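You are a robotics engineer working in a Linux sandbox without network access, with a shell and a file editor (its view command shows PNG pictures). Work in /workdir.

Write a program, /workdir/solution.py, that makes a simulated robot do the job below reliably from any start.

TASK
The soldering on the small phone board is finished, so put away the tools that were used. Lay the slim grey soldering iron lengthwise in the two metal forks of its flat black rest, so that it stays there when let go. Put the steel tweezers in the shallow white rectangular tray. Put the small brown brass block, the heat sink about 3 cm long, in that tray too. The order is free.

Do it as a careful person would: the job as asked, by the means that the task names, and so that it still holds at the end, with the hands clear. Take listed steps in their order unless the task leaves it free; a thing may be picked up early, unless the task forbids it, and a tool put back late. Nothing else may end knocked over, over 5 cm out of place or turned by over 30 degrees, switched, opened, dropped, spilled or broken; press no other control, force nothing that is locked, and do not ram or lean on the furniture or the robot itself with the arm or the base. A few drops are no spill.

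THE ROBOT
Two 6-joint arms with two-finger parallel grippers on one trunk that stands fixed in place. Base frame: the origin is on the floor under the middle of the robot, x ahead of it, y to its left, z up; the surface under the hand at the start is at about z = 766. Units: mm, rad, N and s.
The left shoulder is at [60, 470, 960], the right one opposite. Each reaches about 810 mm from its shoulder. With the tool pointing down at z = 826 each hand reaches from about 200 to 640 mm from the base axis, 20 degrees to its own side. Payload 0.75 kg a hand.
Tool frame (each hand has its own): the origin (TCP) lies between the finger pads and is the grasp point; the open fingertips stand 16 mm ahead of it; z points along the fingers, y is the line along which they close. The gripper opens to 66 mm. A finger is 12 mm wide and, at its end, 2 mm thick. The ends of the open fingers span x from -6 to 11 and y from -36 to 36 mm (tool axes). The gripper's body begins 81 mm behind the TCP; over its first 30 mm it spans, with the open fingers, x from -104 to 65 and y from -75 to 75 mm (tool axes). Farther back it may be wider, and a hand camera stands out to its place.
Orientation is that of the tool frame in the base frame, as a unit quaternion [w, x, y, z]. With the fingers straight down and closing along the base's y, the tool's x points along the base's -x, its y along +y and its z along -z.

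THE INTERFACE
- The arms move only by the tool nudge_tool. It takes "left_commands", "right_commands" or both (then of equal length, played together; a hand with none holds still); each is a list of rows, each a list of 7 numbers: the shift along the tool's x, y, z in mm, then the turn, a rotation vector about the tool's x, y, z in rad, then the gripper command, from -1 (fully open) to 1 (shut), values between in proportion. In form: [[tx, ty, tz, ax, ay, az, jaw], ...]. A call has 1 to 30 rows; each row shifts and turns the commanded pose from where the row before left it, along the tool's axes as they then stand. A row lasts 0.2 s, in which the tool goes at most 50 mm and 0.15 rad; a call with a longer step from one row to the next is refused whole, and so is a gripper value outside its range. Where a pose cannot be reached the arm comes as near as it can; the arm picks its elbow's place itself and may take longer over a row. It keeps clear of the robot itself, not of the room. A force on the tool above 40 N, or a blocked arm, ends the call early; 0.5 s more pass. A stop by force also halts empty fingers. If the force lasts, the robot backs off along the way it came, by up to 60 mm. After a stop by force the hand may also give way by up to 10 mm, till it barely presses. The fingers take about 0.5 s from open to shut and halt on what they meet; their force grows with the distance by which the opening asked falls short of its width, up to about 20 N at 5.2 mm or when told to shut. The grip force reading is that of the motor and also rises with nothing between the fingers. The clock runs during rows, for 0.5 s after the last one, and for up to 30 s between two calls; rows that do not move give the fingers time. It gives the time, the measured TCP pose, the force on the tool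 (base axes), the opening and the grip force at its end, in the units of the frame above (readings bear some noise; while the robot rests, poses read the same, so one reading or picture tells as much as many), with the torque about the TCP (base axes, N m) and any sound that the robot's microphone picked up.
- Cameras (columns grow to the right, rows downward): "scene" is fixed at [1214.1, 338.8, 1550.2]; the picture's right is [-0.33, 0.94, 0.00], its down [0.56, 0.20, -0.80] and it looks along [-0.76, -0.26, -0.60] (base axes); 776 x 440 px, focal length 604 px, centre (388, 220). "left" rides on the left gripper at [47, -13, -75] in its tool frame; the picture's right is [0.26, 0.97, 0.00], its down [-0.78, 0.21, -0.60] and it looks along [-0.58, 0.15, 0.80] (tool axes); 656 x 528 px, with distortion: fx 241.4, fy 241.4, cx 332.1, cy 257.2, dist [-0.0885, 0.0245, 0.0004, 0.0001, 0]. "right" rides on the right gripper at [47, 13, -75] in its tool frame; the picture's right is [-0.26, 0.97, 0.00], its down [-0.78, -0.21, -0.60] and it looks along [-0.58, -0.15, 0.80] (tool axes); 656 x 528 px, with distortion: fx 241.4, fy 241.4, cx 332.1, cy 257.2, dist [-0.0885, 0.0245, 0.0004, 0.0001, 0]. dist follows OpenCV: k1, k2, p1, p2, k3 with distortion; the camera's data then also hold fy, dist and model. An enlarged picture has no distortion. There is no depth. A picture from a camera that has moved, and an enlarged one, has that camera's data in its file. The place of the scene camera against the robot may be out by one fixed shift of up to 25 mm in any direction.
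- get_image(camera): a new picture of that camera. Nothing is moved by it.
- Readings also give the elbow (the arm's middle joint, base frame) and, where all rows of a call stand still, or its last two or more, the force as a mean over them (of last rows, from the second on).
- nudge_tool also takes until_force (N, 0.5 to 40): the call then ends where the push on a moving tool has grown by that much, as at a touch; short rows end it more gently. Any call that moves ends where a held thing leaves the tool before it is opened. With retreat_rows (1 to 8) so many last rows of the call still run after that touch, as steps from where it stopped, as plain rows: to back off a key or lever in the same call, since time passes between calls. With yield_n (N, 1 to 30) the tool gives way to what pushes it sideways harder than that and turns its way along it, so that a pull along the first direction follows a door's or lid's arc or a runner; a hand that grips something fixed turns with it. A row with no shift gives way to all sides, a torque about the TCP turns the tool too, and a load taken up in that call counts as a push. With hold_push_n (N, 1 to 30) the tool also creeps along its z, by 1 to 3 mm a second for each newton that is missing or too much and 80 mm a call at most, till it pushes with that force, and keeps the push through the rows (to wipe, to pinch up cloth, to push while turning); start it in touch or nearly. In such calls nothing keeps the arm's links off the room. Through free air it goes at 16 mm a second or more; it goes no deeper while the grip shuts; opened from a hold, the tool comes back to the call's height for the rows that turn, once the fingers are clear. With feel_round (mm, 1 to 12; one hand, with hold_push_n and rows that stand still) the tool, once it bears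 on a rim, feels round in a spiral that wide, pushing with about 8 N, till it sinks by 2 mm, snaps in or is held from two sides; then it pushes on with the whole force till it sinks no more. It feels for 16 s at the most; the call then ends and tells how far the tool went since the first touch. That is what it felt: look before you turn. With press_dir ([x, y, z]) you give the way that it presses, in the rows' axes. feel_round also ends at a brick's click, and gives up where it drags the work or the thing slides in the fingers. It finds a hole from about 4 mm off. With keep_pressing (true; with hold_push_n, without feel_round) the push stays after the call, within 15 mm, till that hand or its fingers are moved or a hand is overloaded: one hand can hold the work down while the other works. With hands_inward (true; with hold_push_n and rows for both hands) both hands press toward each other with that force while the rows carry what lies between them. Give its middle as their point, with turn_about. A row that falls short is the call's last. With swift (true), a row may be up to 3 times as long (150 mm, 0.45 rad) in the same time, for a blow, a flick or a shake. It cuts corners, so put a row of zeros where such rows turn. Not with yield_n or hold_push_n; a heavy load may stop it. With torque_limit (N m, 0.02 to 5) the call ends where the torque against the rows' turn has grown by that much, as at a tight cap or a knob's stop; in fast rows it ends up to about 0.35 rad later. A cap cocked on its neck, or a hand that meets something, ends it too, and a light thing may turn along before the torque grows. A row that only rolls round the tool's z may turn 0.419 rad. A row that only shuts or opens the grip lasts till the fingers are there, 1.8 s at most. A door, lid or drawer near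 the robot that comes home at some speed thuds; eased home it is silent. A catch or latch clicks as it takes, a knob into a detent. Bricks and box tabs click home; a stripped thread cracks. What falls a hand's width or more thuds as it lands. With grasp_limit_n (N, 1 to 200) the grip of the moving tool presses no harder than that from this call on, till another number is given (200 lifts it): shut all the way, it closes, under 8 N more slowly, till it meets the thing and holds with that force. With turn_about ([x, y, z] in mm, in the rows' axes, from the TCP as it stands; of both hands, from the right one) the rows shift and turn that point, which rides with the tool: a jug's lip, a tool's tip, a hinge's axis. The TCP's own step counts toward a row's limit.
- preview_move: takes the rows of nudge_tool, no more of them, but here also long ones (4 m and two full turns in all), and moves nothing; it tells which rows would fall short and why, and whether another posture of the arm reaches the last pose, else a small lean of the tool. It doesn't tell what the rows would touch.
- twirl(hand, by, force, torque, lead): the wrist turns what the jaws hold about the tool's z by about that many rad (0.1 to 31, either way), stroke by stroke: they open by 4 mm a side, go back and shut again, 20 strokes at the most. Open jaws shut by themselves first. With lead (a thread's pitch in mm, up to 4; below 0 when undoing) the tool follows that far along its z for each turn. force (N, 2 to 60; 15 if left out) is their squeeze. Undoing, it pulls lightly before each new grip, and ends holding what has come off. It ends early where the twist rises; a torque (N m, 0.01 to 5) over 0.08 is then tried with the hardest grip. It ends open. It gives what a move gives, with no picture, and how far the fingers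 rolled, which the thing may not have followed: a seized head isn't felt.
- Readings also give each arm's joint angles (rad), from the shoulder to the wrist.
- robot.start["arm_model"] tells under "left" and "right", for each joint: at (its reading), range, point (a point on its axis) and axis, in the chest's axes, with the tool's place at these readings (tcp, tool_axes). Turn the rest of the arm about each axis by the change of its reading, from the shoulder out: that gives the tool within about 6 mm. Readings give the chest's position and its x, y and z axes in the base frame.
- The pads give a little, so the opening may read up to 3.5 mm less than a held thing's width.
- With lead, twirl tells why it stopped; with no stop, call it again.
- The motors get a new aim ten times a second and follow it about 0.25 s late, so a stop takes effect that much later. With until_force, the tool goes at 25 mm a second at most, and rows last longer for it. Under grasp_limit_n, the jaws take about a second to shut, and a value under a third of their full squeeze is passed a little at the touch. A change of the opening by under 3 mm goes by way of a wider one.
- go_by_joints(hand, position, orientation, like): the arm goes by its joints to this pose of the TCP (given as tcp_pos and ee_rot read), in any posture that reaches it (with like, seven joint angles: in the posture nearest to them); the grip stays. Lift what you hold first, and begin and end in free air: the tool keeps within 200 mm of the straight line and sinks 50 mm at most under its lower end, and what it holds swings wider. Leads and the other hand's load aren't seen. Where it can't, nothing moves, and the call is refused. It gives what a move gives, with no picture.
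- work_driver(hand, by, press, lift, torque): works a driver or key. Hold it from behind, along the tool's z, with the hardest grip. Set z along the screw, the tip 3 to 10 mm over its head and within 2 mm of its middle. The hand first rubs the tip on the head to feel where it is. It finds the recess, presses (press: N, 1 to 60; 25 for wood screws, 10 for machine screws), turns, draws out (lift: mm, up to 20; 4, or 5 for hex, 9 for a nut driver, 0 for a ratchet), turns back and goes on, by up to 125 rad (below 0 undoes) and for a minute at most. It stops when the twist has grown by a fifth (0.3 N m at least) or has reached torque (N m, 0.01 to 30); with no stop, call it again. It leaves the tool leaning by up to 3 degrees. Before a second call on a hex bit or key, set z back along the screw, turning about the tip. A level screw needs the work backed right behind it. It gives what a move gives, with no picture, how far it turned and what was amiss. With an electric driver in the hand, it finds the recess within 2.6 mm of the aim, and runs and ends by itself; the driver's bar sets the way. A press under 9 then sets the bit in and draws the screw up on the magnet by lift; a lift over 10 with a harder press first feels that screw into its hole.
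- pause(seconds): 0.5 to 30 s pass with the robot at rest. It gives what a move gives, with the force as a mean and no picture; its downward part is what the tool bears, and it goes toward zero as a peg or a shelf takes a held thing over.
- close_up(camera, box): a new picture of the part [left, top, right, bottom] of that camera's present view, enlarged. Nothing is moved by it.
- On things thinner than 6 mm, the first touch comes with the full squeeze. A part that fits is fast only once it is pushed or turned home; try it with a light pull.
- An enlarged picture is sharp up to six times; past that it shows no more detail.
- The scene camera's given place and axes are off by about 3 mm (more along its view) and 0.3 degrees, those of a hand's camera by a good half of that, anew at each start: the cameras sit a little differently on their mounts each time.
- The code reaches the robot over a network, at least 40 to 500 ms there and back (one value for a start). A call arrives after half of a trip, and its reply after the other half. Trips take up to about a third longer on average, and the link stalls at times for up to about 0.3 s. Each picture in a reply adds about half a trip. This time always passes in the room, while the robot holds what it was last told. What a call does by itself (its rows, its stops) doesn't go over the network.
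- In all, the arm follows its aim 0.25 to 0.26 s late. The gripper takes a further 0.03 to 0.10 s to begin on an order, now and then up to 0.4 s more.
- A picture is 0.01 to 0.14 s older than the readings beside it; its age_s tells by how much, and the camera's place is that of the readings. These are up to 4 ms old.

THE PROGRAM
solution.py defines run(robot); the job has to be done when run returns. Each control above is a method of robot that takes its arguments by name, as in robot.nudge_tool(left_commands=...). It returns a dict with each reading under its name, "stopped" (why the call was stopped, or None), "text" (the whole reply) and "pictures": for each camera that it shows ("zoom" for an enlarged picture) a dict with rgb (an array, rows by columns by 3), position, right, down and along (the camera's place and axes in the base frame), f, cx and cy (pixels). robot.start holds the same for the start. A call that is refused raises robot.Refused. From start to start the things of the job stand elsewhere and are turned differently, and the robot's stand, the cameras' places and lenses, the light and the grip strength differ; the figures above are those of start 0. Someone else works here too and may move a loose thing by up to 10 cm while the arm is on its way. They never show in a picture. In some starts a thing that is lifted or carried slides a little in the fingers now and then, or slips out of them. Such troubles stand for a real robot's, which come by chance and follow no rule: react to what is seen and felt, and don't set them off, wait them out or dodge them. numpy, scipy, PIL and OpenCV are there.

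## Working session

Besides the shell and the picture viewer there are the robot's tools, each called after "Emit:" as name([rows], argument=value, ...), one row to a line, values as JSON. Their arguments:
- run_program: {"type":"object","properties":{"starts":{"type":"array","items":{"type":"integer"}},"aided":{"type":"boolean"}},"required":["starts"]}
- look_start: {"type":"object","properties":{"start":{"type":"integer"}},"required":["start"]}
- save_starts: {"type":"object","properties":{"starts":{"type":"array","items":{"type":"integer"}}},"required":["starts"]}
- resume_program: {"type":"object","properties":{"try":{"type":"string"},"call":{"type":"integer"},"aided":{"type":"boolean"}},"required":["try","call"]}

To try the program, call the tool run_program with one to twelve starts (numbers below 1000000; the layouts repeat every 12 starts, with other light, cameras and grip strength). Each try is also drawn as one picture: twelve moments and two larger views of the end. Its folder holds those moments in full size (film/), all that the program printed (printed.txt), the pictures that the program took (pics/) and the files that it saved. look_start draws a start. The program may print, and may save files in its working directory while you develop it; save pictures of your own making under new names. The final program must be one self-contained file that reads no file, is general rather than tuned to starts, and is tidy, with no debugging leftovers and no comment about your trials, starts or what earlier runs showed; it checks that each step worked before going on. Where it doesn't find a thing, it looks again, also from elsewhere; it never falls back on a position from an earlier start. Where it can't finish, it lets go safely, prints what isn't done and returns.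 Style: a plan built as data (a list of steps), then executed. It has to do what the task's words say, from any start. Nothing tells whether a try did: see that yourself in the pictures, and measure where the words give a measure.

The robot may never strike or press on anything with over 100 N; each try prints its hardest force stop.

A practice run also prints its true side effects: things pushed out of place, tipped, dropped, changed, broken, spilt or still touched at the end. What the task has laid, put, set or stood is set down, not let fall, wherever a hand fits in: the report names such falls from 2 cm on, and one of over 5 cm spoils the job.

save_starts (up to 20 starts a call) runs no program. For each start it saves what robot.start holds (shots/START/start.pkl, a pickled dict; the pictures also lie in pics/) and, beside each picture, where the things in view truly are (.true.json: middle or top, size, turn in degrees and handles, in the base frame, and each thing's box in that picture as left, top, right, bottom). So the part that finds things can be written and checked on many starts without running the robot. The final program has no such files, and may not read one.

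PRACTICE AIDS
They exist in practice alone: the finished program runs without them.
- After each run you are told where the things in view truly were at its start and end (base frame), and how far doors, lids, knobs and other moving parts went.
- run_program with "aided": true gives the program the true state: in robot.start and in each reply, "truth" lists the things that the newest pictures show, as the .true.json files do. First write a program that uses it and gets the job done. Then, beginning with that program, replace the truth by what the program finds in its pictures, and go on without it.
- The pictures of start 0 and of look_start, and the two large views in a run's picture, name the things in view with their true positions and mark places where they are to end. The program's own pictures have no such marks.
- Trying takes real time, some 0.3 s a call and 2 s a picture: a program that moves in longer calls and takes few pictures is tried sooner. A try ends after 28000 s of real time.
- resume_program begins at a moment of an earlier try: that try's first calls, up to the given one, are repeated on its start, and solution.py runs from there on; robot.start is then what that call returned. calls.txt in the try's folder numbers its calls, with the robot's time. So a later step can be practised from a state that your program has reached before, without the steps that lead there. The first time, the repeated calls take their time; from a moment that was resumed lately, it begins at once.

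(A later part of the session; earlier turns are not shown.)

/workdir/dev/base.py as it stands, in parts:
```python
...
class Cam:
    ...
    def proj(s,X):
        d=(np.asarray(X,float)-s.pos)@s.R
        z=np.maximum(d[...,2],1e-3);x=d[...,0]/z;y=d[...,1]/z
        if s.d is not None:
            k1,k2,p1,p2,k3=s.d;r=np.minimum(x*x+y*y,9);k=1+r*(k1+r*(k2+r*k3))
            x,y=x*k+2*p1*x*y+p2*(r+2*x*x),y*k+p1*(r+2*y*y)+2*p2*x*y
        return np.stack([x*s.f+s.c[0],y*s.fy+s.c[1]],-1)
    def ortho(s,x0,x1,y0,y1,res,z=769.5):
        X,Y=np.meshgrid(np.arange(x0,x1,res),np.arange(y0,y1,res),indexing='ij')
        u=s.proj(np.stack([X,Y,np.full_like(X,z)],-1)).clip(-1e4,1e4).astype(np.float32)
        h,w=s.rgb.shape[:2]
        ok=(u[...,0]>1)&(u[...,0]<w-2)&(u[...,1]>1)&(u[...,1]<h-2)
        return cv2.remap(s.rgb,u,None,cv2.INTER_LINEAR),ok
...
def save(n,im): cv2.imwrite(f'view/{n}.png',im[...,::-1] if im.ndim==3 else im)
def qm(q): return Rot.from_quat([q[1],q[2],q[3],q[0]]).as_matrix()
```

Emit:
run_program(starts=[9,6,7,2], aided=true)

```text
start 9: the program ran to its end; ended at 160 s after 150 calls; force stops 0; side effects: none; picture: runs/004_start9/film.png
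truly, at the start (base frame, mm): soldering iron middle [362.0, -36.0, 776.0], turned -27.0 degrees; iron rest top [446.0, -51.0, 803.0], turned 150.0 degrees; steel tweezers middle [411.0, 148.0, 775.0], turned 173.0 degrees; parts tray top [460.0, 220.0, 770.0], turned -92.0 degrees; brass heat sink middle [600.0, 111.0, 774.0], turned -103.0 degrees; hot air wand middle [382.0, 381.0, 902.0], turned -96.0 degrees; tweezer leaf middle [402.0, 150.0, 775.0], turned to -0.0 degrees (shut 0.0, open 10.0); iron rest middle [457.0, -57.0, 801.0], turned -119.0 degrees; round opening pick middle [445.0, -150.0, 770.0], turned -90.0 degrees; dirty usb cable middle [454.0, -117.0, 771.0]; red test plug middle [381.0, 332.0, 811.0], turned -99.0 degrees; red backing film middle [465.0, -140.0, 770.0], turned -90.0 degrees; sim holder middle [400.0, 74.0, 772.0], turned -83.0 degrees; glue cap middle [334.0, -259.0, 767.0], turned -93.0 degrees; glue tube middle [392.0, -262.0, 775.0], turned -93.0 degrees; cable tag middle [395.0, -245.0, 762.0], turned -90.0 degrees
truly, at the end (base frame, mm): soldering iron middle [362.0, -36.0, 776.0], turned -27.0 degrees; iron rest top [446.0, -51.0, 803.0], turned 150.0 degrees; steel tweezers middle [411.0, 148.0, 775.0], turned 173.0 degrees; parts tray top [460.0, 220.0, 770.0], turned -92.0 degrees; brass heat sink middle [600.0, 111.0, 774.0], turned -103.0 degrees; hot air wand middle [382.0, 381.0, 902.0], turned -96.0 degrees; red test plug middle [381.0, 332.0, 811.0], turned -99.0 degrees; black test plug middle [371.0, 342.0, 805.0], turned -99.0 degrees; glue cap middle [334.0, -259.0, 767.0], turned -93.0 degrees; iron temperature knob middle [351.0, 462.0, 849.0], turned to 0.0 degrees (shut -120.0, open 120.0);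 meter range dial middle [424.0, 343.0, 802.0], turned to -0.0 degrees (shut -120.0, open 120.0); tweezer leaf middle [402.0, 150.0, 775.0], turned to -0.0 degrees (shut 0.0, open 10.0); glue tube middle [392.0, -262.0, 775.0], turned -93.0 degrees; gold usb-c plug middle [388.0, -297.0, 763.0], turned -96.0 degrees; iron switch middle [354.0, 461.0, 801.0], slid to -0.0 (shut 0.0, open 12.0); sim holder middle [400.0, 74.0, 772.0], turned -83.0 degrees
truly, parts that move: tweezer leaf turns from 0 (shut) to 10 (open) degrees: -0 at the start, -0 to -0 on the way, -0 at the end; iron temperature knob turns from -120 (shut) to 120 (open) degrees: 0 at the start, 0 to 0 on the way, 0 at the end; meter range dial turns from -120 (shut) to 120 (open) degrees: -0 at the start, -0 to -0 on the way, -0 at the end; uv torch button slides from 0 (shut) to 2 (open) mm: -0 at the start, -0 to -0 on the way, -0 at the end; meter max button slides from 0 (shut) to 2 (open) mm: -0 at the start, -0 to -0 on the way, -0 at the end; iron switch slides from 0 (shut) to 12 (open) mm: -0 at the start, -0 to -0 on the way, -0 at the end

start 6: the program ran to its end; ended at 123 s after 150 calls; force stops 1, the hardest at 40 N; side effects: wand is still touched; picture: runs/004_start6/film.png
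truly, at the start (base frame, mm): soldering iron middle [416.0, -37.0, 776.0], turned -23.0 degrees; iron rest top [497.0, -49.0, 804.0], turned 153.0 degrees; steel tweezers middle [461.0, 148.0, 775.0], turned 173.0 degrees; parts tray top [510.0, 220.0, 770.0], turned -92.0 degrees; brass heat sink middle [674.0, 128.0, 774.0], turned -158.0 degrees; hot air wand middle [432.0, 381.0, 902.0], turned -96.0 degrees; red test plug middle [431.0, 332.0, 811.0], turned -99.0 degrees; black test plug middle [421.0, 342.0, 805.0], turned -99.0 degrees; tweezer leaf middle [452.0, 150.0, 775.0], turned to -0.0 degrees (shut 0.0, open 10.0); meter range dial middle [474.0, 343.0, 802.0], turned to -0.0 degrees (shut -120.0, open 120.0); iron rest middle [509.0, -55.0, 801.0], turned -117.0 degrees; meter max button middle [508.0, 312.0, 802.0], slid to -0.0 (shut 0.0, open 2.0); dirty usb cable middle [504.0, -117.0, 771.0]; parts tray middle [510.0, 220.0, 774.0], turned -90.0 degrees; round opening pick middle [495.0, -150.0, 770.0], turned -90.0 degrees; sim holder middle [450.0, 74.0, 772.0], turned -83.0 degrees
truly, at the end (base frame, mm): soldering iron middle [416.0, -37.0, 776.0], turned -23.0 degrees; iron rest top [497.0, -49.0, 804.0], turned 153.0 degrees; steel tweezers middle [461.0, 148.0, 775.0], turned 173.0 degrees; parts tray top [510.0, 220.0, 770.0], turned -92.0 degrees; brass heat sink middle [674.0, 128.0, 774.0], turned -158.0 degrees; black test plug middle [421.0, 342.0, 805.0], turned -99.0 degrees; red test plug middle [431.0, 332.0, 811.0], turned -99.0 degrees; hot air wand middle [335.0, 501.0, 910.0], turned -134.0 degrees; meter range dial middle [474.0, 343.0, 802.0], turned to -0.0 degrees (shut -120.0, open 120.0); multimeter middle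 [507.0, 336.0, 781.0], turned -99.0 degrees; meter max button middle [508.0, 312.0, 802.0], slid to -0.0 (shut 0.0, open 2.0); red test lead middle [476.0, 338.0, 680.0]; parts tray middle [510.0, 220.0, 774.0], turned -90.0 degrees; black test lead middle [465.0, 275.0, 661.0]; tweezer leaf middle [452.0, 150.0, 775.0], turned to -0.0 degrees (shut 0.0, open 10.0); speaker driver middle [639.0, 217.0, 778.0], turned -90.0 degrees
truly, parts that move: tweezer leaf turns from 0 (shut) to 10 (open) degrees: -0 at the start, -0 to -0 on the way, -0 at the end; meter range dial turns from -120 (shut) to 120 (open) degrees: -0 at the start, -0 to -0 on the way, -0 at the end; meter max button slides from 0 (shut) to 2 (open) mm: -0 at the start, -0 to -0 on the way, -0 at the end; iron temperature knob turns from -120 (shut) to 120 (open) degrees: 0 at the start, 0 to 0 on the way, 0 at the end; uv torch button slides from 0 (shut) to 2 (open) mm: -0 at the start, -0 to -0 on the way, -0 at the end; iron switch slides from 0 (shut) to 12 (open) mm: -0 at the start, -0 to -0 on the way, -0 at the end; air flow knob turns from -120 (shut) to 120 (open) degrees: -120 at the start, -120 to -120 on the way, -120 at the end

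start 7: the program ran to its end; ended at 120 s after 152 calls; force stops 0; side effects: none; picture: runs/004_start7/film.png
truly, at the start (base frame, mm): soldering iron middle [363.0, -36.0, 776.0], turned -26.0 degrees; iron rest top [446.0, -51.0, 803.0], turned 150.0 degrees; steel tweezers middle [411.0, 148.0, 775.0], turned 173.0 degrees; parts tray top [460.0, 220.0, 770.0], turned -92.0 degrees; brass heat sink middle [539.0, 139.0, 774.0], turned -108.0 degrees; hot air wand middle [382.0, 381.0, 902.0], turned -96.0 degrees; sim holder middle [400.0, 74.0, 772.0], turned -83.0 degrees; iron rest middle [458.0, -57.0, 800.0], turned -119.0 degrees; shield can middle [424.0, 66.0, 772.0], turned -83.0 degrees; red test plug middle [381.0, 332.0, 811.0], turned -99.0 degrees; phone main board middle [422.0, 82.0, 771.0], turned -83.0 degrees; dirty usb cable middle [454.0, -117.0, 771.0]; round opening pick middle [445.0, -150.0, 770.0], turned -90.0 degrees; black test plug middle [371.0, 342.0, 805.0], turned -99.0 degrees; beige usb cable middle [365.0, -141.0, 706.0]; red backing film middle [465.0, -140.0, 770.0], turned -90.0 degrees
truly, at the end (base frame, mm): soldering iron middle [363.0, -36.0, 776.0], turned -26.0 degrees; iron rest top [446.0, -51.0, 803.0], turned 150.0 degrees; steel tweezers middle [411.0, 148.0, 775.0], turned 173.0 degrees; parts tray top [460.0, 220.0, 770.0], turned -92.0 degrees; brass heat sink middle [539.0, 139.0, 774.0], turned -108.0 degrees; hot air wand middle [382.0, 381.0, 902.0], turned -96.0 degrees; red test plug middle [381.0, 332.0, 811.0], turned -99.0 degrees; black test plug middle [371.0, 342.0, 805.0], turned -99.0 degrees; meter range dial middle [424.0, 343.0, 802.0], turned to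 -0.0 degrees (shut -120.0, open 120.0); tweezer leaf middle [402.0, 150.0, 775.0], turned to -0.0 degrees (shut 0.0, open 10.0); glue cap middle [334.0, -259.0, 767.0], turned -93.0 degrees; meter max button middle [458.0, 312.0, 802.0], slid to -0.0 (shut 0.0, open 2.0); parts tray middle [460.0, 220.0, 774.0], turned -90.0 degrees; sim holder middle [400.0, 74.0, 772.0], turned -83.0 degrees; multimeter middle [457.0, 336.0, 781.0], turned -99.0 degrees; meter hold button middle [466.0, 363.0, 798.0], slid to -0.0 (shut 0.0, open 2.0)
truly, parts that move: tweezer leaf turns from 0 (shut) to 10 (open) degrees: -0 at the start, -0 to -0 on the way, -0 at the end; iron temperature knob turns from -120 (shut) to 120 (open) degrees: 0 at the start, 0 to 0 on the way, 0 at the end; meter range dial turns from -120 (shut) to 120 (open) degrees: -0 at the start, -0 to -0 on the way, -0 at the end; meter max button slides from 0 (shut) to 2 (open) mm: -0 at the start, -0 to -0 on the way, -0 at the end; uv torch button slides from 0 (shut) to 2 (open) mm: -0 at the start, -0 to -0 on the way, -0 at the end; iron switch slides from 0 (shut) to 12 (open) mm: -0 at the start, -0 to -0 on the way, -0 at the end; meter hold button slides from 0 (shut) to 2 (open) mm: -0 at the start, -0 to -0 on the way, -0 at the end

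start 2: the program ran to its end; ended at 186 s after 150 calls; force stops 0; side effects: none; picture: runs/004_start2/film.png
truly, at the start (base frame, mm): soldering iron middle [362.0, -36.0, 776.0], turned -27.0 degrees; iron rest top [446.0, -51.0, 803.0], turned 151.0 degrees; steel tweezers middle [411.0, 148.0, 775.0], turned 172.0 degrees; parts tray top [460.0, 220.0, 770.0], turned -92.0 degrees; brass heat sink middle [607.0, 94.0, 774.0], turned 35.0 degrees; hot air wand middle [382.0, 381.0, 902.0], turned -96.0 degrees; red test plug middle [381.0, 332.0, 811.0], turned -99.0 degrees; black test plug middle [371.0, 342.0, 805.0], turned -99.0 degrees; meter max button middle [458.0, 312.0, 802.0], slid to -0.0 (shut 0.0, open 2.0); meter range dial middle [424.0, 343.0, 802.0], turned to -0.0 degrees (shut -120.0, open 120.0); iron rest middle [458.0, -57.0, 801.0], turned -119.0 degrees; dirty usb cable middle [454.0, -117.0, 771.0]; round opening pick middle [445.0, -150.0, 770.0], turned -90.0 degrees; meter hold button middle [466.0, 363.0, 798.0], slid to -0.0 (shut 0.0, open 2.0); parts tray middle [460.0, 220.0, 774.0], turned -90.0 degrees; multimeter middle [457.0, 336.0, 781.0], turned -99.0 degrees
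truly, at the end (base frame, mm): soldering iron middle [362.0, -36.0, 776.0], turned -27.0 degrees; iron rest top [446.0, -51.0, 803.0], turned 151.0 degrees; steel tweezers middle [411.0, 148.0, 775.0], turned 172.0 degrees; parts tray top [460.0, 220.0, 770.0], turned -92.0 degrees; brass heat sink middle [607.0, 94.0, 774.0], turned 35.0 degrees; hot air wand middle [382.0, 381.0, 902.0], turned -96.0 degrees; red test plug middle [381.0, 332.0, 811.0], turned -99.0 degrees; black test plug middle [371.0, 342.0, 805.0], turned -99.0 degrees; glue cap middle [334.0, -259.0, 767.0], turned -93.0 degrees; meter range dial middle [424.0, 343.0, 802.0], turned to -0.0 degrees (shut -120.0, open 120.0); tweezer leaf middle [402.0, 150.0, 775.0], turned to -0.0 degrees (shut 0.0, open 10.0); meter max button middle [458.0, 312.0, 802.0], slid to -0.0 (shut 0.0, open 2.0); glue tube middle [392.0, -262.0, 775.0], turned -93.0 degrees; parts tray middle [460.0, 220.0, 774.0], turned -90.0 degrees; sim holder middle [400.0, 74.0, 772.0], turned -83.0 degrees; gold usb-c plug middle [388.0, -297.0, 763.0], turned -96.0 degrees
truly, parts that move: meter max button slides from 0 (shut) to 2 (open) mm: -0 at the start, -0 to -0 on the way, -0 at the end; meter range dial turns from -120 (shut) to 120 (open) degrees: -0 at the start, -0 to -0 on the way, -0 at the end; meter hold button slides from 0 (shut) to 2 (open) mm: -0 at the start, -0 to -0 on the way, -0 at the end; iron temperature knob turns from -120 (shut) to 120 (open) degrees: 0 at the start, 0 to 0 on the way, 0 at the end; tweezer leaf turns from 0 (shut) to 10 (open) degrees: -0 at the start, -0 to -0 on the way, -0 at the end; uv torch button slides from 0 (shut) to 2 (open) mm: -0 at the start, -0 to -0 on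 the way, -0 at the end; iron switch slides from 0 (shut) to 12 (open) mm: -0 at the start, -0 to -0 on the way, -0 at the end
```

```bash
cd /workdir; df -h . | tail -1; cat > dev/t2.py <<'E'
from base import *
rows=[];hs=[]
for s in (9,6):
    L=pickle.load(open(f'runs/004_start{s}/log.pkl','rb'))
    t=[e[2]['pictures']['zoom']['rgb'] for e in L if e[0]=='tips']
    if s==9: rows=[np.hstack([t[i] for i in k]) for k in((0,3),(5,8))]
    hs+=[e[2]['pictures']['zoom']['rgb'] for e in L if e[0]=='hand']
g=lambda a:(255*(a/255.)**.6).astype(np.uint8)
save('a',g(np.vstack(rows)))
hs=[cv2.resize(h,(776,440)) for h in hs]
save('b',g(np.vstack([np.hstack(hs[0:2]),np.hstack(hs[2:4])])))
E
python3 dev/t2.py
```

```text
/dev/vda        252G  2.0G   80G   3% /
```

```bash
cd /workdir; grep -n -B2 -A3 -v "None$" runs/004_start6/out.txt | cut -c1-330; tail -2 runs/004_start6/out.txt; python3 - <<'E'
import pickle
L=pickle.load(open('runs/004_start6/log.pkl','rb'))
for e in L:
    if e[0]=='move' and e[4]['stopped']: print([l for l in e[4]['text'].split('\n') if not l.startswith(('right','chest'))])
E
```

```text
68-left 113.1 cmd [616.4  93.5 835.2] err [-20.2   0.8   1.6] rot [ 0.2 -0.3  0. ] F [-28.7, 18.8, -0.3] 66.0 None
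69-left 114.2 cmd [621.6  99.5 850.9] err [-24.    1.6 -25.3] rot [1.1 1.8 0.1] F [33.0, -23.0, -3.8] 66.0 None
70:left 115.2 cmd [599.4 105.5 844.3] err [ -3.4  -2.6 -18.2] rot [ 0.9 -0.1 -5.2] F [-20.0, 14.3, 0.6] 66.0 stopped in row 2 (left hand): the force on the tool passed its limit at 40 N (the readings are from after the stop); the commanded pose is now the measured one
71-left 116.7 cmd [619.   88.1 840.8] err [-5.9 -2.  -8.8] rot [ 0.5 -0.6 -4.2] F [-6.5, 3.9, 2.4] 66.0 None
72-left 117.7 cmd [620.4 103.8 843.1] err [-10.7  -0.7 -35.1] rot [ 1.7  1.3 -4.9] F [30.1, -20.2, -3.6] 66.0 None
73-left 118.6 cmd [590.4 103.8 923.1] err [ 20.2  -1.5 -79.8] rot [ -5.1 -17.3 -33.6] F [-12.3, 8.3, 1.6] 66.0 None
left 118.6 cmd [590.4 103.8 923.1] err [ 20.2  -1.5 -79.8] rot [ -5.1 -17.3 -33.6] F [-12.3, 8.3, 1.6] 66.0 None
left 122.5 cmd [ 250.  230. 1060.] err [ 128.   169.3 -189.9] rot [ -5.6 -17.9 -35.8] F [15.0, -16.3, 2.4] 66.0 None
['clock: 115.2', 'left_tcp_pos: [596.0, 102.9, 826.1]', 'left_ee_rot: [0.152, 0.313, 0.937, -0.04]', 'left_ft_force: [-20.0, 14.3, 0.6]', 'left_ft_torque: [0.13, 0.37, 0.07]', 'left_opening: 66.0', 'left_grasp_force: 0.1', 'left_joint angles: [0.602, 1.054, 0.0, 0.653, -0.009, 1.119, -0.04]', 'left_elbow: [299.0, 306.0, 1056.9]', "left joints allow a turn about the tool's z of: [2.967, -2.967]", 'stops so far: 1, the hardest at 40 N', 'stopped in row 2 (left hand): the force on the tool passed its limit at 40 N (the readings are from after the stop); the commanded pose is now the measured one']
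```

View /workdir/view/a.png

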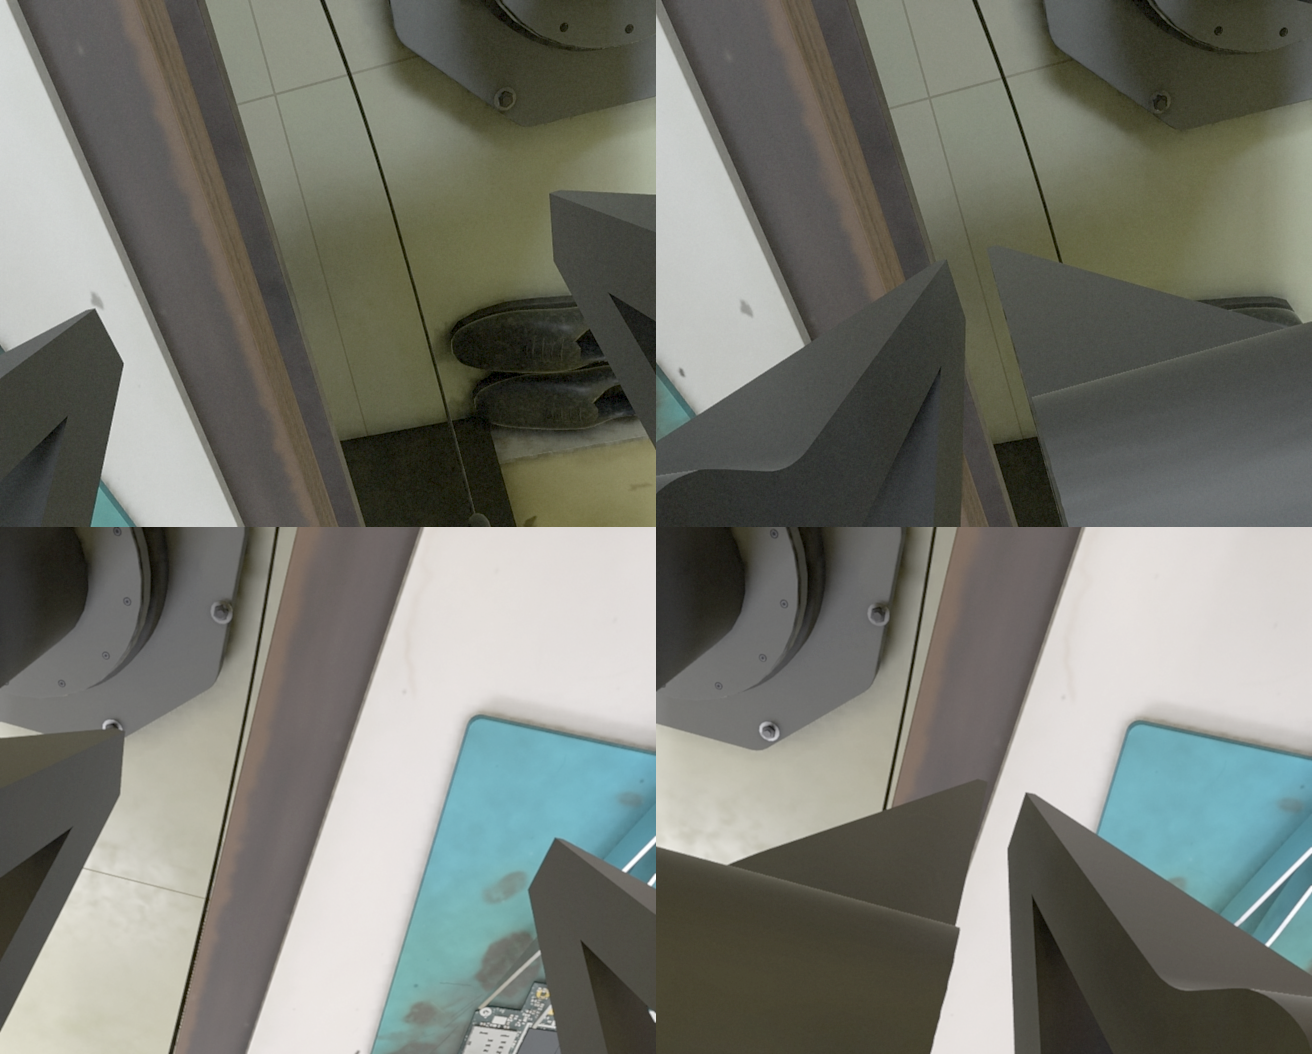

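View /workdir/view/b.png

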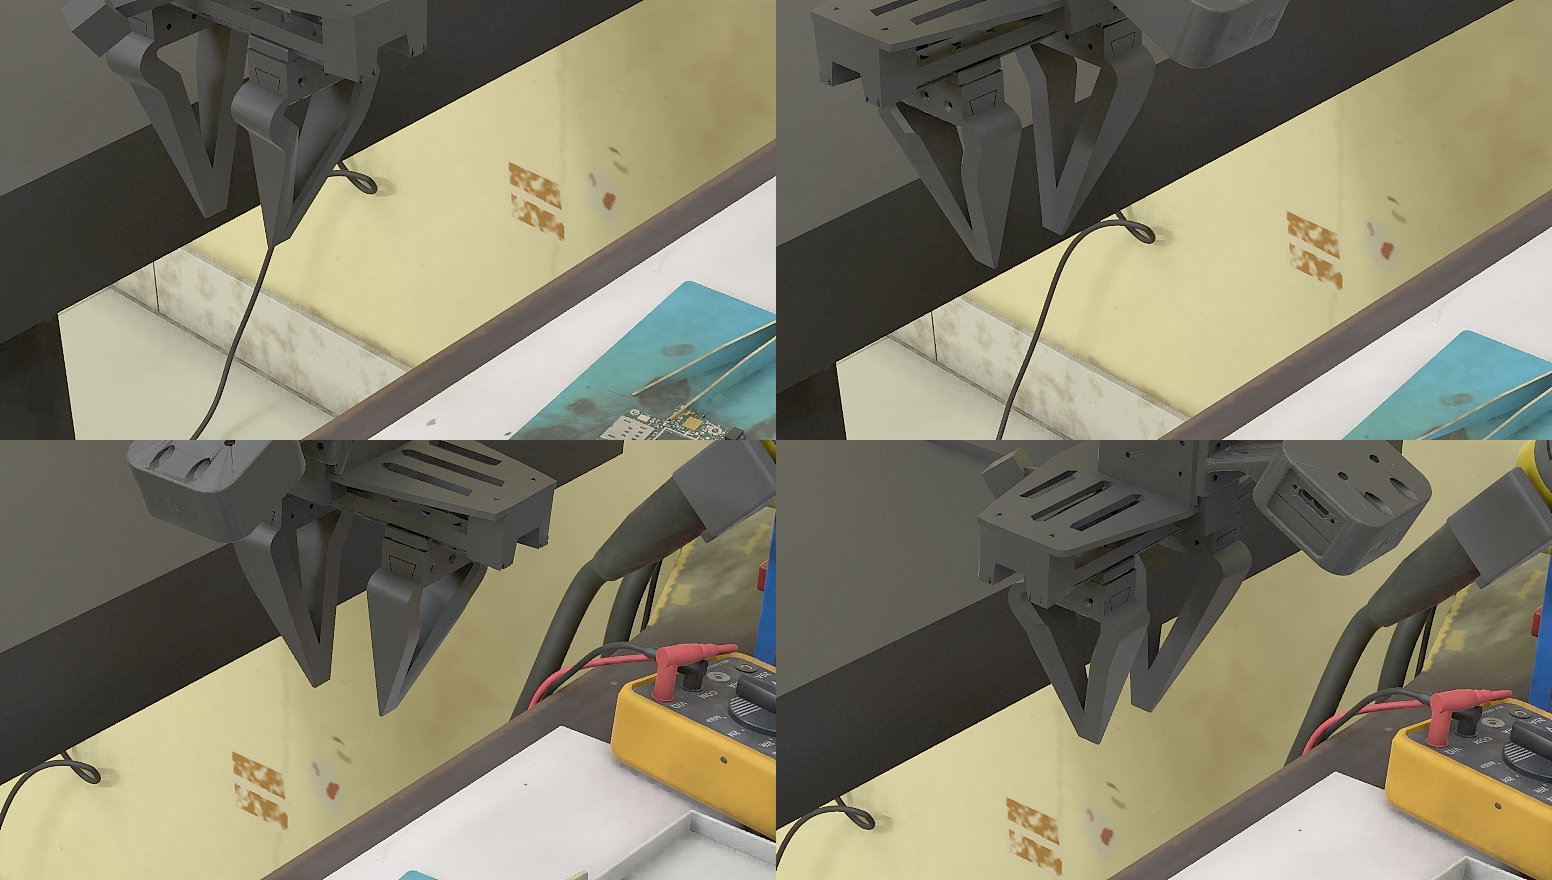

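```bash
cd /workdir; cat >> dev/base.py <<'E'
J=[0,1,3,4,5,6]
class Kin:
    def __init__(s,st,h):
        m=st['arm_model'][h];c=np.array(st['chest position'])
        s.at=np.array(m['at'])[J];s.pt=np.array(m['point'])[J]+c;s.ax=np.array(m['axis'])[J];s.ax/=np.linalg.norm(s.ax,axis=1)[:,None]
        s.tcp=np.array(m['tcp'])+c;s.R=Rot.from_matrix(np.array(m['tool_axes']).T).as_matrix()
    def fk(s,q):
        R=np.eye(3);t=np.zeros(3);A=[];P=[]
        for a,p,d in zip(s.ax,s.pt,q-s.at):
            A.append(R@a);P.append(R@p+t)
            r=cv2.Rodrigues(a*d)[0];t=t+R@(p-r@p);R=R@r
        p=R@s.tcp+t;A=np.array(A)
        return p,R@s.R,np.vstack([np.cross(A,p-np.array(P)).T,A.T])
    def ik(s,p,R,q):
        q=np.array(q,float)
        for i in range(20):
            p0,R0,Jm=s.fk(q)
            e=np.r_[p-p0,Rot.from_matrix(R@R0.T).as_rotvec()]
            d=np.linalg.solve(Jm,e);q+=d/max(1,abs(d).max()/.3)
        return q
E
cat > dev/t3.py <<'E'
from base import *
L=pickle.load(open('runs/004_start6/log.pkl','rb'))
M=[e for e in L if e[0]=='move']
for e in M[-14:]:
    print(e[2],np.array(e[4]['left_tcp_pos'])-e[2],e[4]['left_joint angles'][1:4:2],e[4]['left_ft_force'],[l for l in e[4]['text'].split('\n') if not l.startswith(('right_','left_','chest','clock','left joints','stops'))])
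for run in ('004_start9','004_start7'):
  L=pickle.load(open(f'runs/{run}/log.pkl','rb'))
  K={h:Kin(L[0][1],h) for h in('left','right')};last={}
  n=0
  for e in L:
    if e[0]=='move':
        _,h,p,R,r=e;q=np.array(r[h+'_joint angles'])[J]
        qm_=K[h].ik(np.array(r[h+'_tcp_pos']),qm(r[h+'_ee_rot']),q);qc=K[h].ik(p,R,q)
        n+=1
        if h in last and (15<n<26 or 48<n<72) and run=='004_start9': print(h[0],'q',q[1:3],'fk',(1e3*(qm_-q)).round(),'dq',(1e3*(qm_-last[h])).round(),'lag',(1e3*(qc-qm_)).round())
        last[h]=qm_
E
python3 dev/t3.py | sed 's/\. / /g; s/  */ /g'
```

```text
[483.43 129.01 838.86] [-20.33 2.89 1.54] [0.752, 1.154] [-16.9, 15.5, 0.3] []
[610 100 870.] [-20.6 1.5 0.9] [0.948, 0.717] [-27.2, 17.9, -1.8] []
[619.48 103.49 832.32] [-20.18 0.81 0.28] [1.023, 0.698] [-28.0, 18.9, -0.7] []
[615.74 104.19 835.95] [-20.14 0.41 -4.05] [1.025, 0.695] [-14.4, 8.5, -0.7] []
[598.1 109.99 832.52] [-21.7 3.81 -22.52] [0.934, 0.949] [25.1, -16.9, -4.4] []
[601.98 102.34 844.18] [-18.88 2.36 0.92] [0.983, 0.724] [-24.8, 18.3, 0.3] []
[605.11 100.27 846.75] [-21.01 3.73 -18.25] [0.986, 0.782] [25.4, -18.3, -1.5] []
[616.43 93.53 835.24] [-20.23 0.77 1.56] [1.073, 0.581] [-28.7, 18.8, -0.3] []
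[621.6 99.5 850.87] [-24 1.6 -25.27] [1.068, 0.628] [33.0, -23.0, -3.8] []
[599.42 105.53 844.28] [ -3.42 -2.63 -18.18] [1.054, 0.653] [-20.0, 14.3, 0.6] ['stopped in row 2 (left hand): the force on the tool passed its limit at 40 N (the readings are from after the stop); the commanded pose is now the measured one']
[618.97 88.06 840.81] [-5.87 -1.96 -8.81] [1.246, 0.26] [-6.5, 3.9, 2.4] ['left hand out of reach, approached as far as the arm can: row 3 (row 3: joint 2 at its end (1 is at the shoulder); short by 6.0 mm and 0.017 rad)']
[620.39 103.84 843.14] [-10.69 -0.74 -35.14] [1.189, 0.445] [30.1, -20.2, -3.6] []
[590.39 103.84 923.14] [ 20.21 -1.54 -79.84] [1.218, 0.267] [-12.3, 8.3, 1.6] ['left hand out of reach, approached as far as the arm can: row 1 (row 1: joint 2 at its end (1 is at the shoulder); short by 3.0 mm and 0.035 rad)']
[ 250 230 1060.] [ 128 169.3 -189.9] [-0.04, 2.353] [15.0, -16.3, 2.4] []
r q [0.61 1.25] fk [-1 -1 1 -1 -2 1.] dq [ -119 -112 120 -2 4 -1158.] lag [-122 136 -288 6 130 -126.]
r q [0.61 1.33] fk [ 1 1 -1 -1 -0 2.] dq [ 5 2 83 24 -144 -13.] lag [-120 144 -261 12 121 -125.]
r q [0.61 1.27] fk [-0 -1 0 1 -1 -4.] dq [ 8 -1 -65 -20 86 48.] lag [-115 166 -300 2 137 -113.]
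r q [0.61 1.31] fk [-1 -0 0 0 -0 -1.] dq [ -56 5 38 58 -36 -132.] lag [-119 174 -297 3 142 -108.]
r q [0.61 1.29] fk [ 1 -0 -1 -2 -1 2.] dq [ 76 1 -16 -103 17 132.] lag [-119 139 -265 5 117 -125.]
r q [0.67 1.22] fk [-1 -1 2 1 -1 0.] dq [ -8 55 -73 -24 33 -9.] lag [-120 172 -311 0 137 -134.]
r q [0.64 1.28] fk [-0 -0 -1 -1 0 1.] dq [ 12 -30 60 11 16 49.] lag [-125 109 -246 8 110 -128.]
r q [0.62 1.32] fk [ 0 -0 -0 -0 1 -1.] dq [-31 -16 42 62 -60 -55.] lag [-131 114 -252 11 112 -129.]
r q [0.62 1.3 ] fk [ 0 1 -2 3 1 -1.] dq [ 3 1 -23 -1 21 38.] lag [-119 161 -287 -6 130 -119.]
r q [0.7 1.15] fk [ 0 0 1 -1 1 1.] dq [ -5 74 -151 -23 106 -14.] lag [-121 196 -352 -4 162 -126.]
l q [0.31 1.88] fk [-0 1 -0 0 1 1.] dq [ 1 2 -1 -2 2 2.] lag [-42 50 -70 1 32 -45.]
l q [0.31 1.86] fk [-0 -1 1 1 -1 -1.] dq [ 0 -5 -16 3 57 1564.] lag [-42 20 -76 -1 32 -40.]
l q [0.54 1.47] fk [ 0 -0 1 1 -1 -1.] dq [ -99 226 -393 2 136 1342.] lag [ -35 64 -104 -3 46 -24.]
l q [0.6 1.46] fk [-0 0 -1 0 1 -0.] dq [-11 62 -5 34 -52 -6.] lag [ -33 65 -102 1 48 -32.]
l q [0.59 1.53] fk [ 1 1 -2 -1 2 2.] dq [ 14 -1 67 -87 -39 103.] lag [-31 18 -82 -5 34 -29.]
l q [0.64 1.41] fk [ 1 1 -1 1 1 -2.] dq [ -13 48 -116 19 83 -74.] lag [ -32 66 -116 0 57 -34.]
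l q [0.57 1.58] fk [-0 -1 -1 2 1 -1.] dq [ 4 -75 169 30 -164 -56.] lag [-28 17 -79 2 31 -39.]
l q [0.59 1.5 ] fk [ 1 1 -1 -1 -0 3.] dq [ 15 23 -79 -3 76 23.] lag [ -28 63 -107 1 50 -35.]
l q [0.59 1.53] fk [-0 -0 0 -1 -2 -1.] dq [ 3 2 24 23 -44 -7.] lag [-29 42 -85 5 38 -32.]
l q [0.59 1.5 ] fk [-1 2 -2 1 0 -1.] dq [ 4 0 -26 1 76 23.] lag [ -30 29 -102 -1 49 -27.]
l q [0.59 1.47] fk [ 0 -0 1 -0 -1 2.] dq [-15 -2 -27 1 52 -37.] lag [ -33 54 -100 -10 48 -28.]
l q [0.57 1.58] fk [-0 0 -1 -0 1 0.] dq [ -23 -21 108 0 -165 -15.] lag [-38 18 -80 6 33 -41.]
l q [0.57 1.57] fk [-0 1 -1 -1 3 1.] dq [ 45 -1 -17 -27 -4 47.] lag [-30 46 -91 -3 33 -28.]
l q [0.73 1.13] fk [-0 -0 2 -0 -2 1.] dq [ -119 161 -435 -22 -18 -2127.] lag [ -28 92 -170 15 79 -42.]
l q [0.79 1.13] fk [-1 1 -2 1 2 -2.] dq [ -2 62 -5 -22 -35 50.] lag [ -23 81 -139 -1 56 -23.]
l q [0.79 1.15] fk [-0 0 -1 -0 0 0.] dq [ 40 1 24 -58 -40 73.] lag [ -25 68 -122 12 48 -39.]
l q [0.79 1.19] fk [-0 -0 0 0 -2 0.] dq [-23 -3 39 109 -37 -59.] lag [ -30 35 -132 16 62 -36.]
l q [0.79 1.15] fk [-0 -1 2 2 -2 -2.] dq [ -59 -3 -41 96 52 -176.] lag [ -25 82 -161 2 80 -18.]
l q [0.85 1.03] fk [ 0 0 0 1 -1 -0.] dq [ 34 62 -112 -121 71 89.] lag [ -20 94 -177 -0 84 -27.]
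l q [0.78 1.2 ] fk [ 0 0 1 -0 -3 -1.] dq [ 0 -72 169 -14 -138 32.] lag [ -29 39 -141 12 65 -36.]
l q [0.77 1.21] fk [-0 1 0 3 -0 -3.] dq [ 20 -4 6 -47 45 48.] lag [ -22 41 -143 4 77 -27.]
l q [0.77 1.16] fk [ 1 0 2 -0 -1 2.] dq [-17 -3 -53 27 -20 -58.] lag [ -25 80 -155 15 62 -37.]
l q [0.77 1.22] fk [ 0 0 1 -0 -0 -0.] dq [ 4 2 62 58 -57 -37.] lag [ -20 43 -128 15 64 -32.]
```

```bash
cd /workdir; cat > dev/t3.py <<'E'
from base import *
for run in ('004_start9','004_start7','004_start6','004_start2'):
    L=pickle.load(open(f'runs/{run}/log.pkl','rb'))
    M=[e for e in L if e[0]=='move']
    for i,e in enumerate(M):
        h=e[1]
        n=[l for l in e[4]['text'].split('\n') if not l.startswith(('right_','left_','chest','clock','left joints','right joints','stops'))]
        if n or (i<11 and run[-1]=='9'): print(run,i,h,e[2],np.array(e[4][h+'_tcp_pos'])-e[2],n)
E
python3 dev/t3.py | sed 's/\. / /g; s/  */ /g'
```

```text
004_start9 0 left [ 317.9 156.7 1060 ] [-0.9 0.9 -1.3] []
004_start9 1 left [ 250 230 1060.] [ 1.2 -2.6 -4.8] []
004_start9 2 right [ 332.8 -121.4 1060 ] [-1.3 -1.2 -3 ] []
004_start9 3 right [ 250 -230 1060.] [ 0.9 3.9 -1 ] []
004_start9 4 right [370 -70 980.] [ 0.2 -2.2 5.8] []
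004_start9 5 right [450 -70 980.] [-1.7 1.9 3 ] []
004_start9 6 right [530 -70 980.] [-76 2.5 0.3] ['right hand out of reach, approached as far as the arm can: row 1 (row 1: the arm is stretched; short by 14.0 mm and 0.0 rad)']
004_start9 7 right [335 20 910.] [-71.4 -0.3 -7.8] []
004_start9 8 right [335 20 850.] [-72.6 0.3 6.3] []
004_start9 9 right [335 20 850.] [-73.5 0.2 5.5] []
004_start9 10 right [335 20 850.] [-73.9 0.3 4.5] []
004_start9 41 left [530 130 980.] [-23.2 -3.7 2.1] ['left hand out of reach, approached as far as the arm can: row 3 (row 3: the arm is stretched; short by 3.0 mm and 0.0 rad)']
004_start7 6 right [530 -70 980.] [-73.6 -0.8 -3.1] ['right hand out of reach, approached as far as the arm can: row 1 (row 1: the arm is stretched; short by 11.0 mm and 0.0 rad)']
004_start7 41 left [530 130 980.] [-20.5 -1.6 4.8] ['left hand out of reach, approached as far as the arm can: row 4 (row 4: the arm is stretched; short by 21.0 mm and 0.0 rad)']
004_start6 6 right [530 -70 980.] [-71.9 0.3 2.5] ['right hand out of reach, approached as far as the arm can: row 1 (row 1: the arm is stretched; short by 12.0 mm and 0.0 rad)']
004_start6 41 left [530 130 980.] [-19.9 0.6 2.8] ['left hand out of reach, approached as far as the arm can: row 4 (row 4: the arm is stretched; short by 19.0 mm and 0.0 rad)']
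004_start6 69 left [599.42 105.53 844.28] [ -3.42 -2.63 -18.18] ['stopped in row 2 (left hand): the force on the tool passed its limit at 40 N (the readings are from after the stop); the commanded pose is now the measured one']
004_start6 70 left [618.97 88.06 840.81] [-5.87 -1.96 -8.81] ['left hand out of reach, approached as far as the arm can: row 3 (row 3: joint 2 at its end (1 is at the shoulder); short by 6.0 mm and 0.017 rad)']
004_start6 72 left [590.39 103.84 923.14] [ 20.21 -1.54 -79.84] ['left hand out of reach, approached as far as the arm can: row 1 (row 1: joint 2 at its end (1 is at the shoulder); short by 3.0 mm and 0.035 rad)']
004_start2 6 right [530 -70 980.] [-73.1 0.4 3 ] ['right hand out of reach, approached as far as the arm can: row 1 (row 1: the arm is stretched; short by 12.0 mm and 0.0 rad)']
004_start2 41 left [530 130 980.] [-18.2 0.1 -0.9] ['left hand out of reach, approached as far as the arm can: row 4 (row 4: the arm is stretched; short by 19.0 mm and 0.0 rad)']
```

```bash
cd /workdir; cat > dev/t3.py <<'E'
from base import *
D=[]
for ri,run in enumerate(('004_start9','004_start7','004_start2','003_start0','003_start5')):
  L=pickle.load(open(f'runs/{run}/log.pkl','rb'))
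  K={h:Kin(L[0][1],h) for h in('left','right')}
  for hi,h in enumerate(K):
    M=[e for e in L if e[0]=='move' and e[1]==h]
    k=[i for i,e in enumerate(M) if 'out of reach' in e[4]['text']]
    off=np.zeros(3);offR=np.eye(3)
    if k:
        M=M[k[0]+1:]
        off=np.mean([np.array(e[4][h+'_tcp_pos'])-e[2] for e in M],0)
    last=None
    for _,_,p,R,r in M:
        q=np.array(r[h+'_joint angles'])[J]
        q_=K[h].ik(np.array(r[h+'_tcp_pos']),qm(r[h+'_ee_rot']),q);qc=K[h].ik(p+off,R,q)
        Jm=K[h].fk(q)[2];tau=Jm.T@np.r_[np.array(r[h+'_ft_force'])*1e-3,r[h+'_ft_torque']]
        if last is not None: D.append(np.r_[ri*2+hi,q,q-last,qc-q,tau])
        last=q
D=np.array(D);np.save('dev/fr.npy',D)
im=np.full((640,1500,3),255,np.uint8)
cols=[(255,0,0),(200,100,0),(0,160,0),(0,180,180),(0,0,255),(160,0,200),(0,0,0),(90,90,90),(255,120,200),(150,150,0)]
for j in range(6):
    for row,(x,sx) in enumerate(((np.arcsinh(D[:,7+j]*300),18),(D[:,19+j],(25,25,25,300,300,300)[j]))):
        ox,oy=125+250*j,160+320*row
        cv2.line(im,(ox-120,oy),(ox+120,oy),(180,)*3);cv2.line(im,(ox,oy-150),(ox,oy+150),(180,)*3)
        for t in(-30,-20,-10,10,20,30): cv2.line(im,(ox-120,oy-t*4),(ox+120,oy-t*4),(230,)*3)
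        for a,b,c in zip(x,D[:,13+j],D[:,0]): cv2.circle(im,(int(ox+a*sx),int(oy-b*4000)),2,cols[int(c)],-1)
    print(j,np.polyfit(D[:,13+j],D[:,19+j],1))
save('a',im)
E
python3 dev/t3.py
```

```text
0 [-47.66  -0.02]
1 [0.93 0.19]
2 [-365.7     2.02]
3 [-4.86 -0.02]
4 [161.6    1.37]
5 [-1.42 -0.  ]
```

View /workdir/view/a.png

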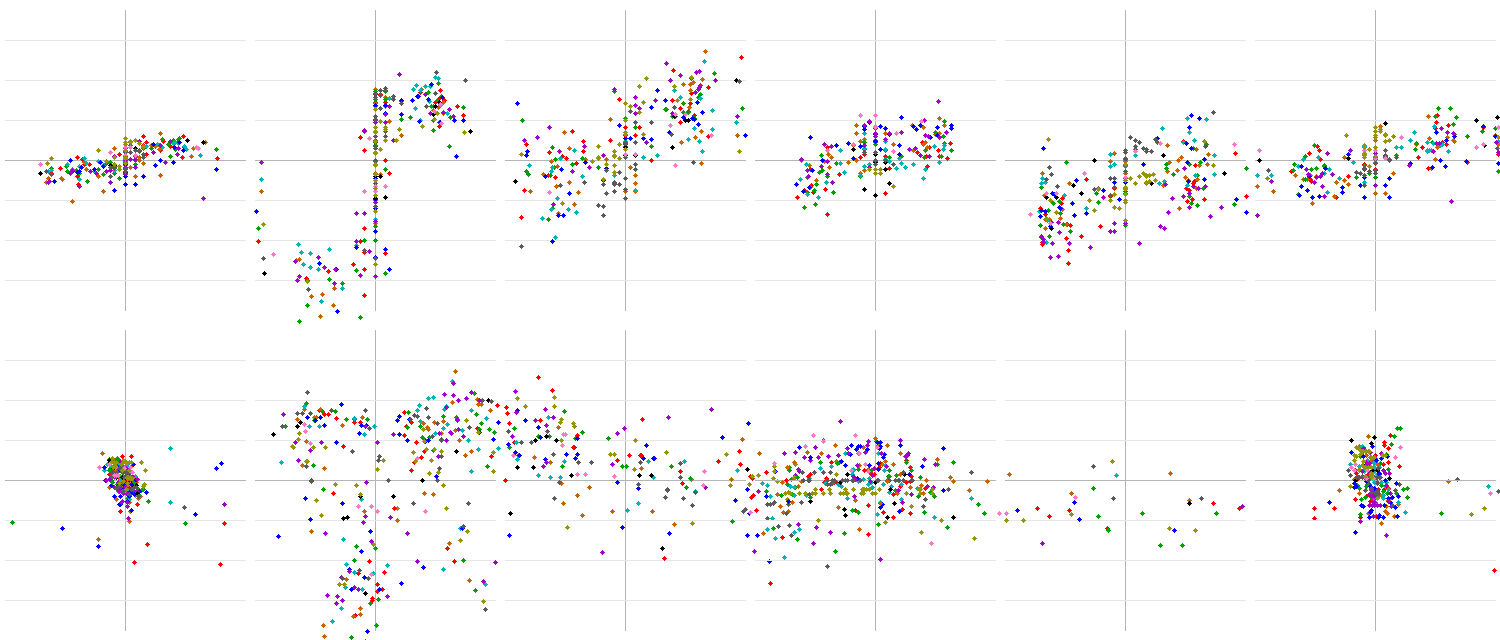

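```bash
cd /workdir; cat > dev/loc.py <<'E'
from base import *
import copy,time
Z=769.5
def feat(rgb):
    g=np.log(rgb.astype(np.float32)@np.float32([.2,.45,.35])+20)
    return g
class Map:
    def __init__(s,cams,res=.5):
        s.x0,s.y0,s.res=250,-300,res
        ref=np.zeros((1000,1400,3),np.uint8);OK=np.zeros((1000,1400),bool)
        for c in cams:
            o,ok=c.ortho(250,750,-300,400,res);ref[ok]=o[ok];OK|=ok
        s.rgb=ref;s.g=feat(ref)
        g=cv2.GaussianBlur(s.g,(0,0),1.5)
        m=cv2.erode(OK.astype(np.uint8),np.ones((41,41)))
        e=cv2.cornerMinEigenVal(g,17)*m
        pk=(e==cv2.dilate(e,np.ones((15,15))))&(e>1e-5)
        r,gg,b=[ref[...,i].astype(float) for i in range(3)]
        mat=cv2.blur(((gg>1.15*r)&(b>r)).astype(np.float32),(33,33))
        s.ij=np.argwhere(pk);s.P=np.c_[s.ij*res+[s.x0,s.y0],np.full(len(s.ij),Z)]
        s.mat=mat[pk]
        s.pyr=[cv2.GaussianBlur(s.g,(0,0),k) for k in(.7,1.4,2.5)]
    def match(s,cam,search,half=14):
        u=cam.proj(s.P);d=s.P-cam.pos;dist=np.linalg.norm(d,axis=1)
        h,w=cam.rgb.shape[:2]
        vis=(u[:,0]>8)&(u[:,0]<w-8)&(u[:,1]>8)&(u[:,1]<h-8)&(-d[:,2]/dist>.45)
        g=cv2.GaussianBlur(feat(cam.rgb),(0,0),.6);n=half+search
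        off=np.stack(np.meshgrid(np.arange(-n,n+1),np.arange(-n,n+1),indexing='ij')+(np.zeros((2*n+1,)*2),),-1)*s.res
        out=[]
        for k in np.flatnonzero(vis):
            uu=cam.proj(s.P[k]+off).astype(np.float32)
            pat=cv2.remap(g,uu,None,cv2.INTER_LINEAR)
            px=dist[k]/cam.f/s.res;lv=0 if px<1.2 else 1 if px<2.4 else 2
            i,j=s.ij[k];t=s.pyr[lv][i-half:i+half+1,j-half:j+half+1]
            c=cv2.matchTemplate(pat,t,cv2.TM_CCOEFF_NORMED)
            a,b=np.unravel_index(c.argmax(),c.shape)
            if c[a,b]<.8 or min(a,b)==0 or max(a,b)==2*search: continue
            gr=np.array([c[a+1,b]-c[a-1,b],c[a,b+1]-c[a,b-1]])/2
            hx=(c[a+1,b+1]+c[a-1,b-1]-c[a+1,b-1]-c[a-1,b+1])/4
            H=np.array([[c[a+1,b]+c[a-1,b]-2*c[a,b],hx],[hx,c[a,b+1]+c[a,b-1]-2*c[a,b]]])
            if np.linalg.det(H)<=0: continue
            dd=(np.array([a,b])-search-np.clip(np.linalg.solve(H,gr),-1,1))*s.res
            out.append([k,*cam.proj(s.P[k]+[*dd,0]),c[a,b]])
        return np.array(out).reshape(-1,4)
def moved(cam,x):
    c=copy.copy(cam);c.pos=cam.pos+x[:3];c.R=Rot.from_rotvec(x[3:]).as_matrix()@cam.R;return c
def localize(M,cam):
    for it,search in enumerate((60,12,6)):
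        m=M.match(cam,search);k=m[:,0].astype(int);P=M.P[k]
        if len(m)<8: return None,m
        if it==0:
            Km=np.array([[cam.f,0,cam.c[0]],[0,cam.f,cam.c[1]],[0,0,1]])
            ok,rv,tv,inl=cv2.solvePnPRansac(P,m[:,1:3].copy(),Km,cam.d,reprojectionError=4,iterationsCount=1000,flags=cv2.SOLVEPNP_AP3P)
            if not ok: return None,m
            m=m[inl[:,0]];P=P[inl[:,0]]
        r=least_squares(lambda x:(moved(cam,x).proj(P)-m[:,1:3]).ravel(),np.zeros(6),loss='linear' if it==0 else 'cauchy',f_scale=.7,x_scale=[1,1,1,.01,.01,.01])
        cam=moved(cam,r.x)
    return cam,m
def load(run):
    L=pickle.load(open(f'runs/{run}/log.pkl','rb'))
    tiles=[Cam(e[1]['pictures']['zoom']) for e in L if e[0]=='tile']
    M=Map(tiles);V=[]
    for e in L:
        if e[0]=='move': r=e[4]
        if e[0]=='pic':
            h=e[1];c0=Cam(e[2]['pictures'][h]);c,m=localize(M,c0)
            if c is not None and len(m)>12: V.append(dict(h=h,c0=c0,c=c,m=m,r=r))
    return L,tiles,M,V
def ba(M,V,eye):
    from scipy.sparse import lil_matrix
    P0=M.P.copy();ray=(P0-eye)/(P0-eye)[:,2:];nv=len(V);n=len(P0)
    def f(x):
        P=P0+ray*x[6*nv:,None]
        return np.concatenate([(moved(v['c'],x[6*i:6*i+6]*[1,1,1,.01,.01,.01]).proj(P[v['m'][:,0].astype(int)])-v['m'][:,1:3]).ravel() for i,v in enumerate(V)]+[(P[:,2]-Z)*np.where(M.mat>.85,1,.03)])
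    x=np.zeros(6*nv+n);S=lil_matrix((len(f(x)),len(x)));o=0
    for i,v in enumerate(V):
        k=np.repeat(v['m'][:,0].astype(int),2);S[o:o+len(k),6*i:6*i+6]=1;S[o+np.arange(len(k)),6*nv+k]=1;o+=len(k)
    S[o+np.arange(n),6*nv+np.arange(n)]=1
    r=least_squares(f,x,jac_sparsity=S,loss='soft_l1',f_scale=.5,max_nfev=40)
    r=least_squares(f,r.x,jac_sparsity=S,loss='cauchy',f_scale=.5,max_nfev=40)
    for i,v in enumerate(V): v['cb']=moved(v['c'],r.x[6*i:6*i+6]*[1,1,1,.01,.01,.01])
    print('BA med res',np.median(abs(r.fun[:o])))
    return r.x[6*nv:]
if __name__=='__main__':
  import sys
  for run in sys.argv[1:]:
    t=time.time();L,tiles,M,V=load(run);print(len(M.P),time.time()-t)
    H=ba(M,V,tiles[0].pos)
    pickle.dump(V,open(f'dev/{run}_V.pkl','wb'))
    if len(sys.argv)>2: continue
    for v in V:
        h=v['h'];c0=v['c0'];tc=c0.R.T@(np.array(v['r'][h+'_tcp_pos'])-c0.pos)
        E=lambda c:c.pos+c.R@tc-v['r'][h+'_tcp_pos']
        print(h[0],np.round(v['r'][h+'_tcp_pos']),len(v['m']),E(v['cb']).round(1),np.degrees(Rot.from_matrix(v['cb'].R@c0.R.T).as_rotvec()).round(1),(E(v['c'])-E(v['cb'])).round(1))
    im=M.rgb.copy();cnt=np.bincount(np.concatenate([v['m'][:,0].astype(int) for v in V]),minlength=len(H))
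    for (i,j),hh,c in zip(M.ij,H,cnt):
        if c>=3: cv2.putText(im,f'{hh:.0f}',(int(j)-4,int(i)+4),0,.4,(255,0,0),1)
    save('a',im[60:860,180:1300])
E
python3 dev/loc.py 004_start2 | sed 's/\. / /g; s/  */ /g'
```

```text
Traceback (most recent call last):
  File "/workdir/dev/loc.py", line 87, in <module>
    t=time.time();L,tiles,M,V=load(run);print(len(M.P),time.time()-t)
                              ~~~~^^^^^
  File "/workdir/dev/loc.py", line 66, in load
    h=e[1];c0=Cam(e[2]['pictures'][h]);c,m=localize(M,c0)
                                           ~~~~~~~~^^^^^^
  File "/workdir/dev/loc.py", line 49, in localize
    m=M.match(cam,search);k=m[:,0].astype(int);P=M.P[k]
  File "/workdir/dev/loc.py", line 35, in match
    c=cv2.matchTemplate(pat,t,cv2.TM_CCOEFF_NORMED)
cv2.error: OpenCV(4.12.0) /io/opencv/modules/imgproc/src/templmatch.cpp:587: error: (-215:Assertion failed) corr.rows <= img.rows + templ.rows - 1 && corr.cols <= img.cols + templ.cols - 1 in function 'crossCorr'
```

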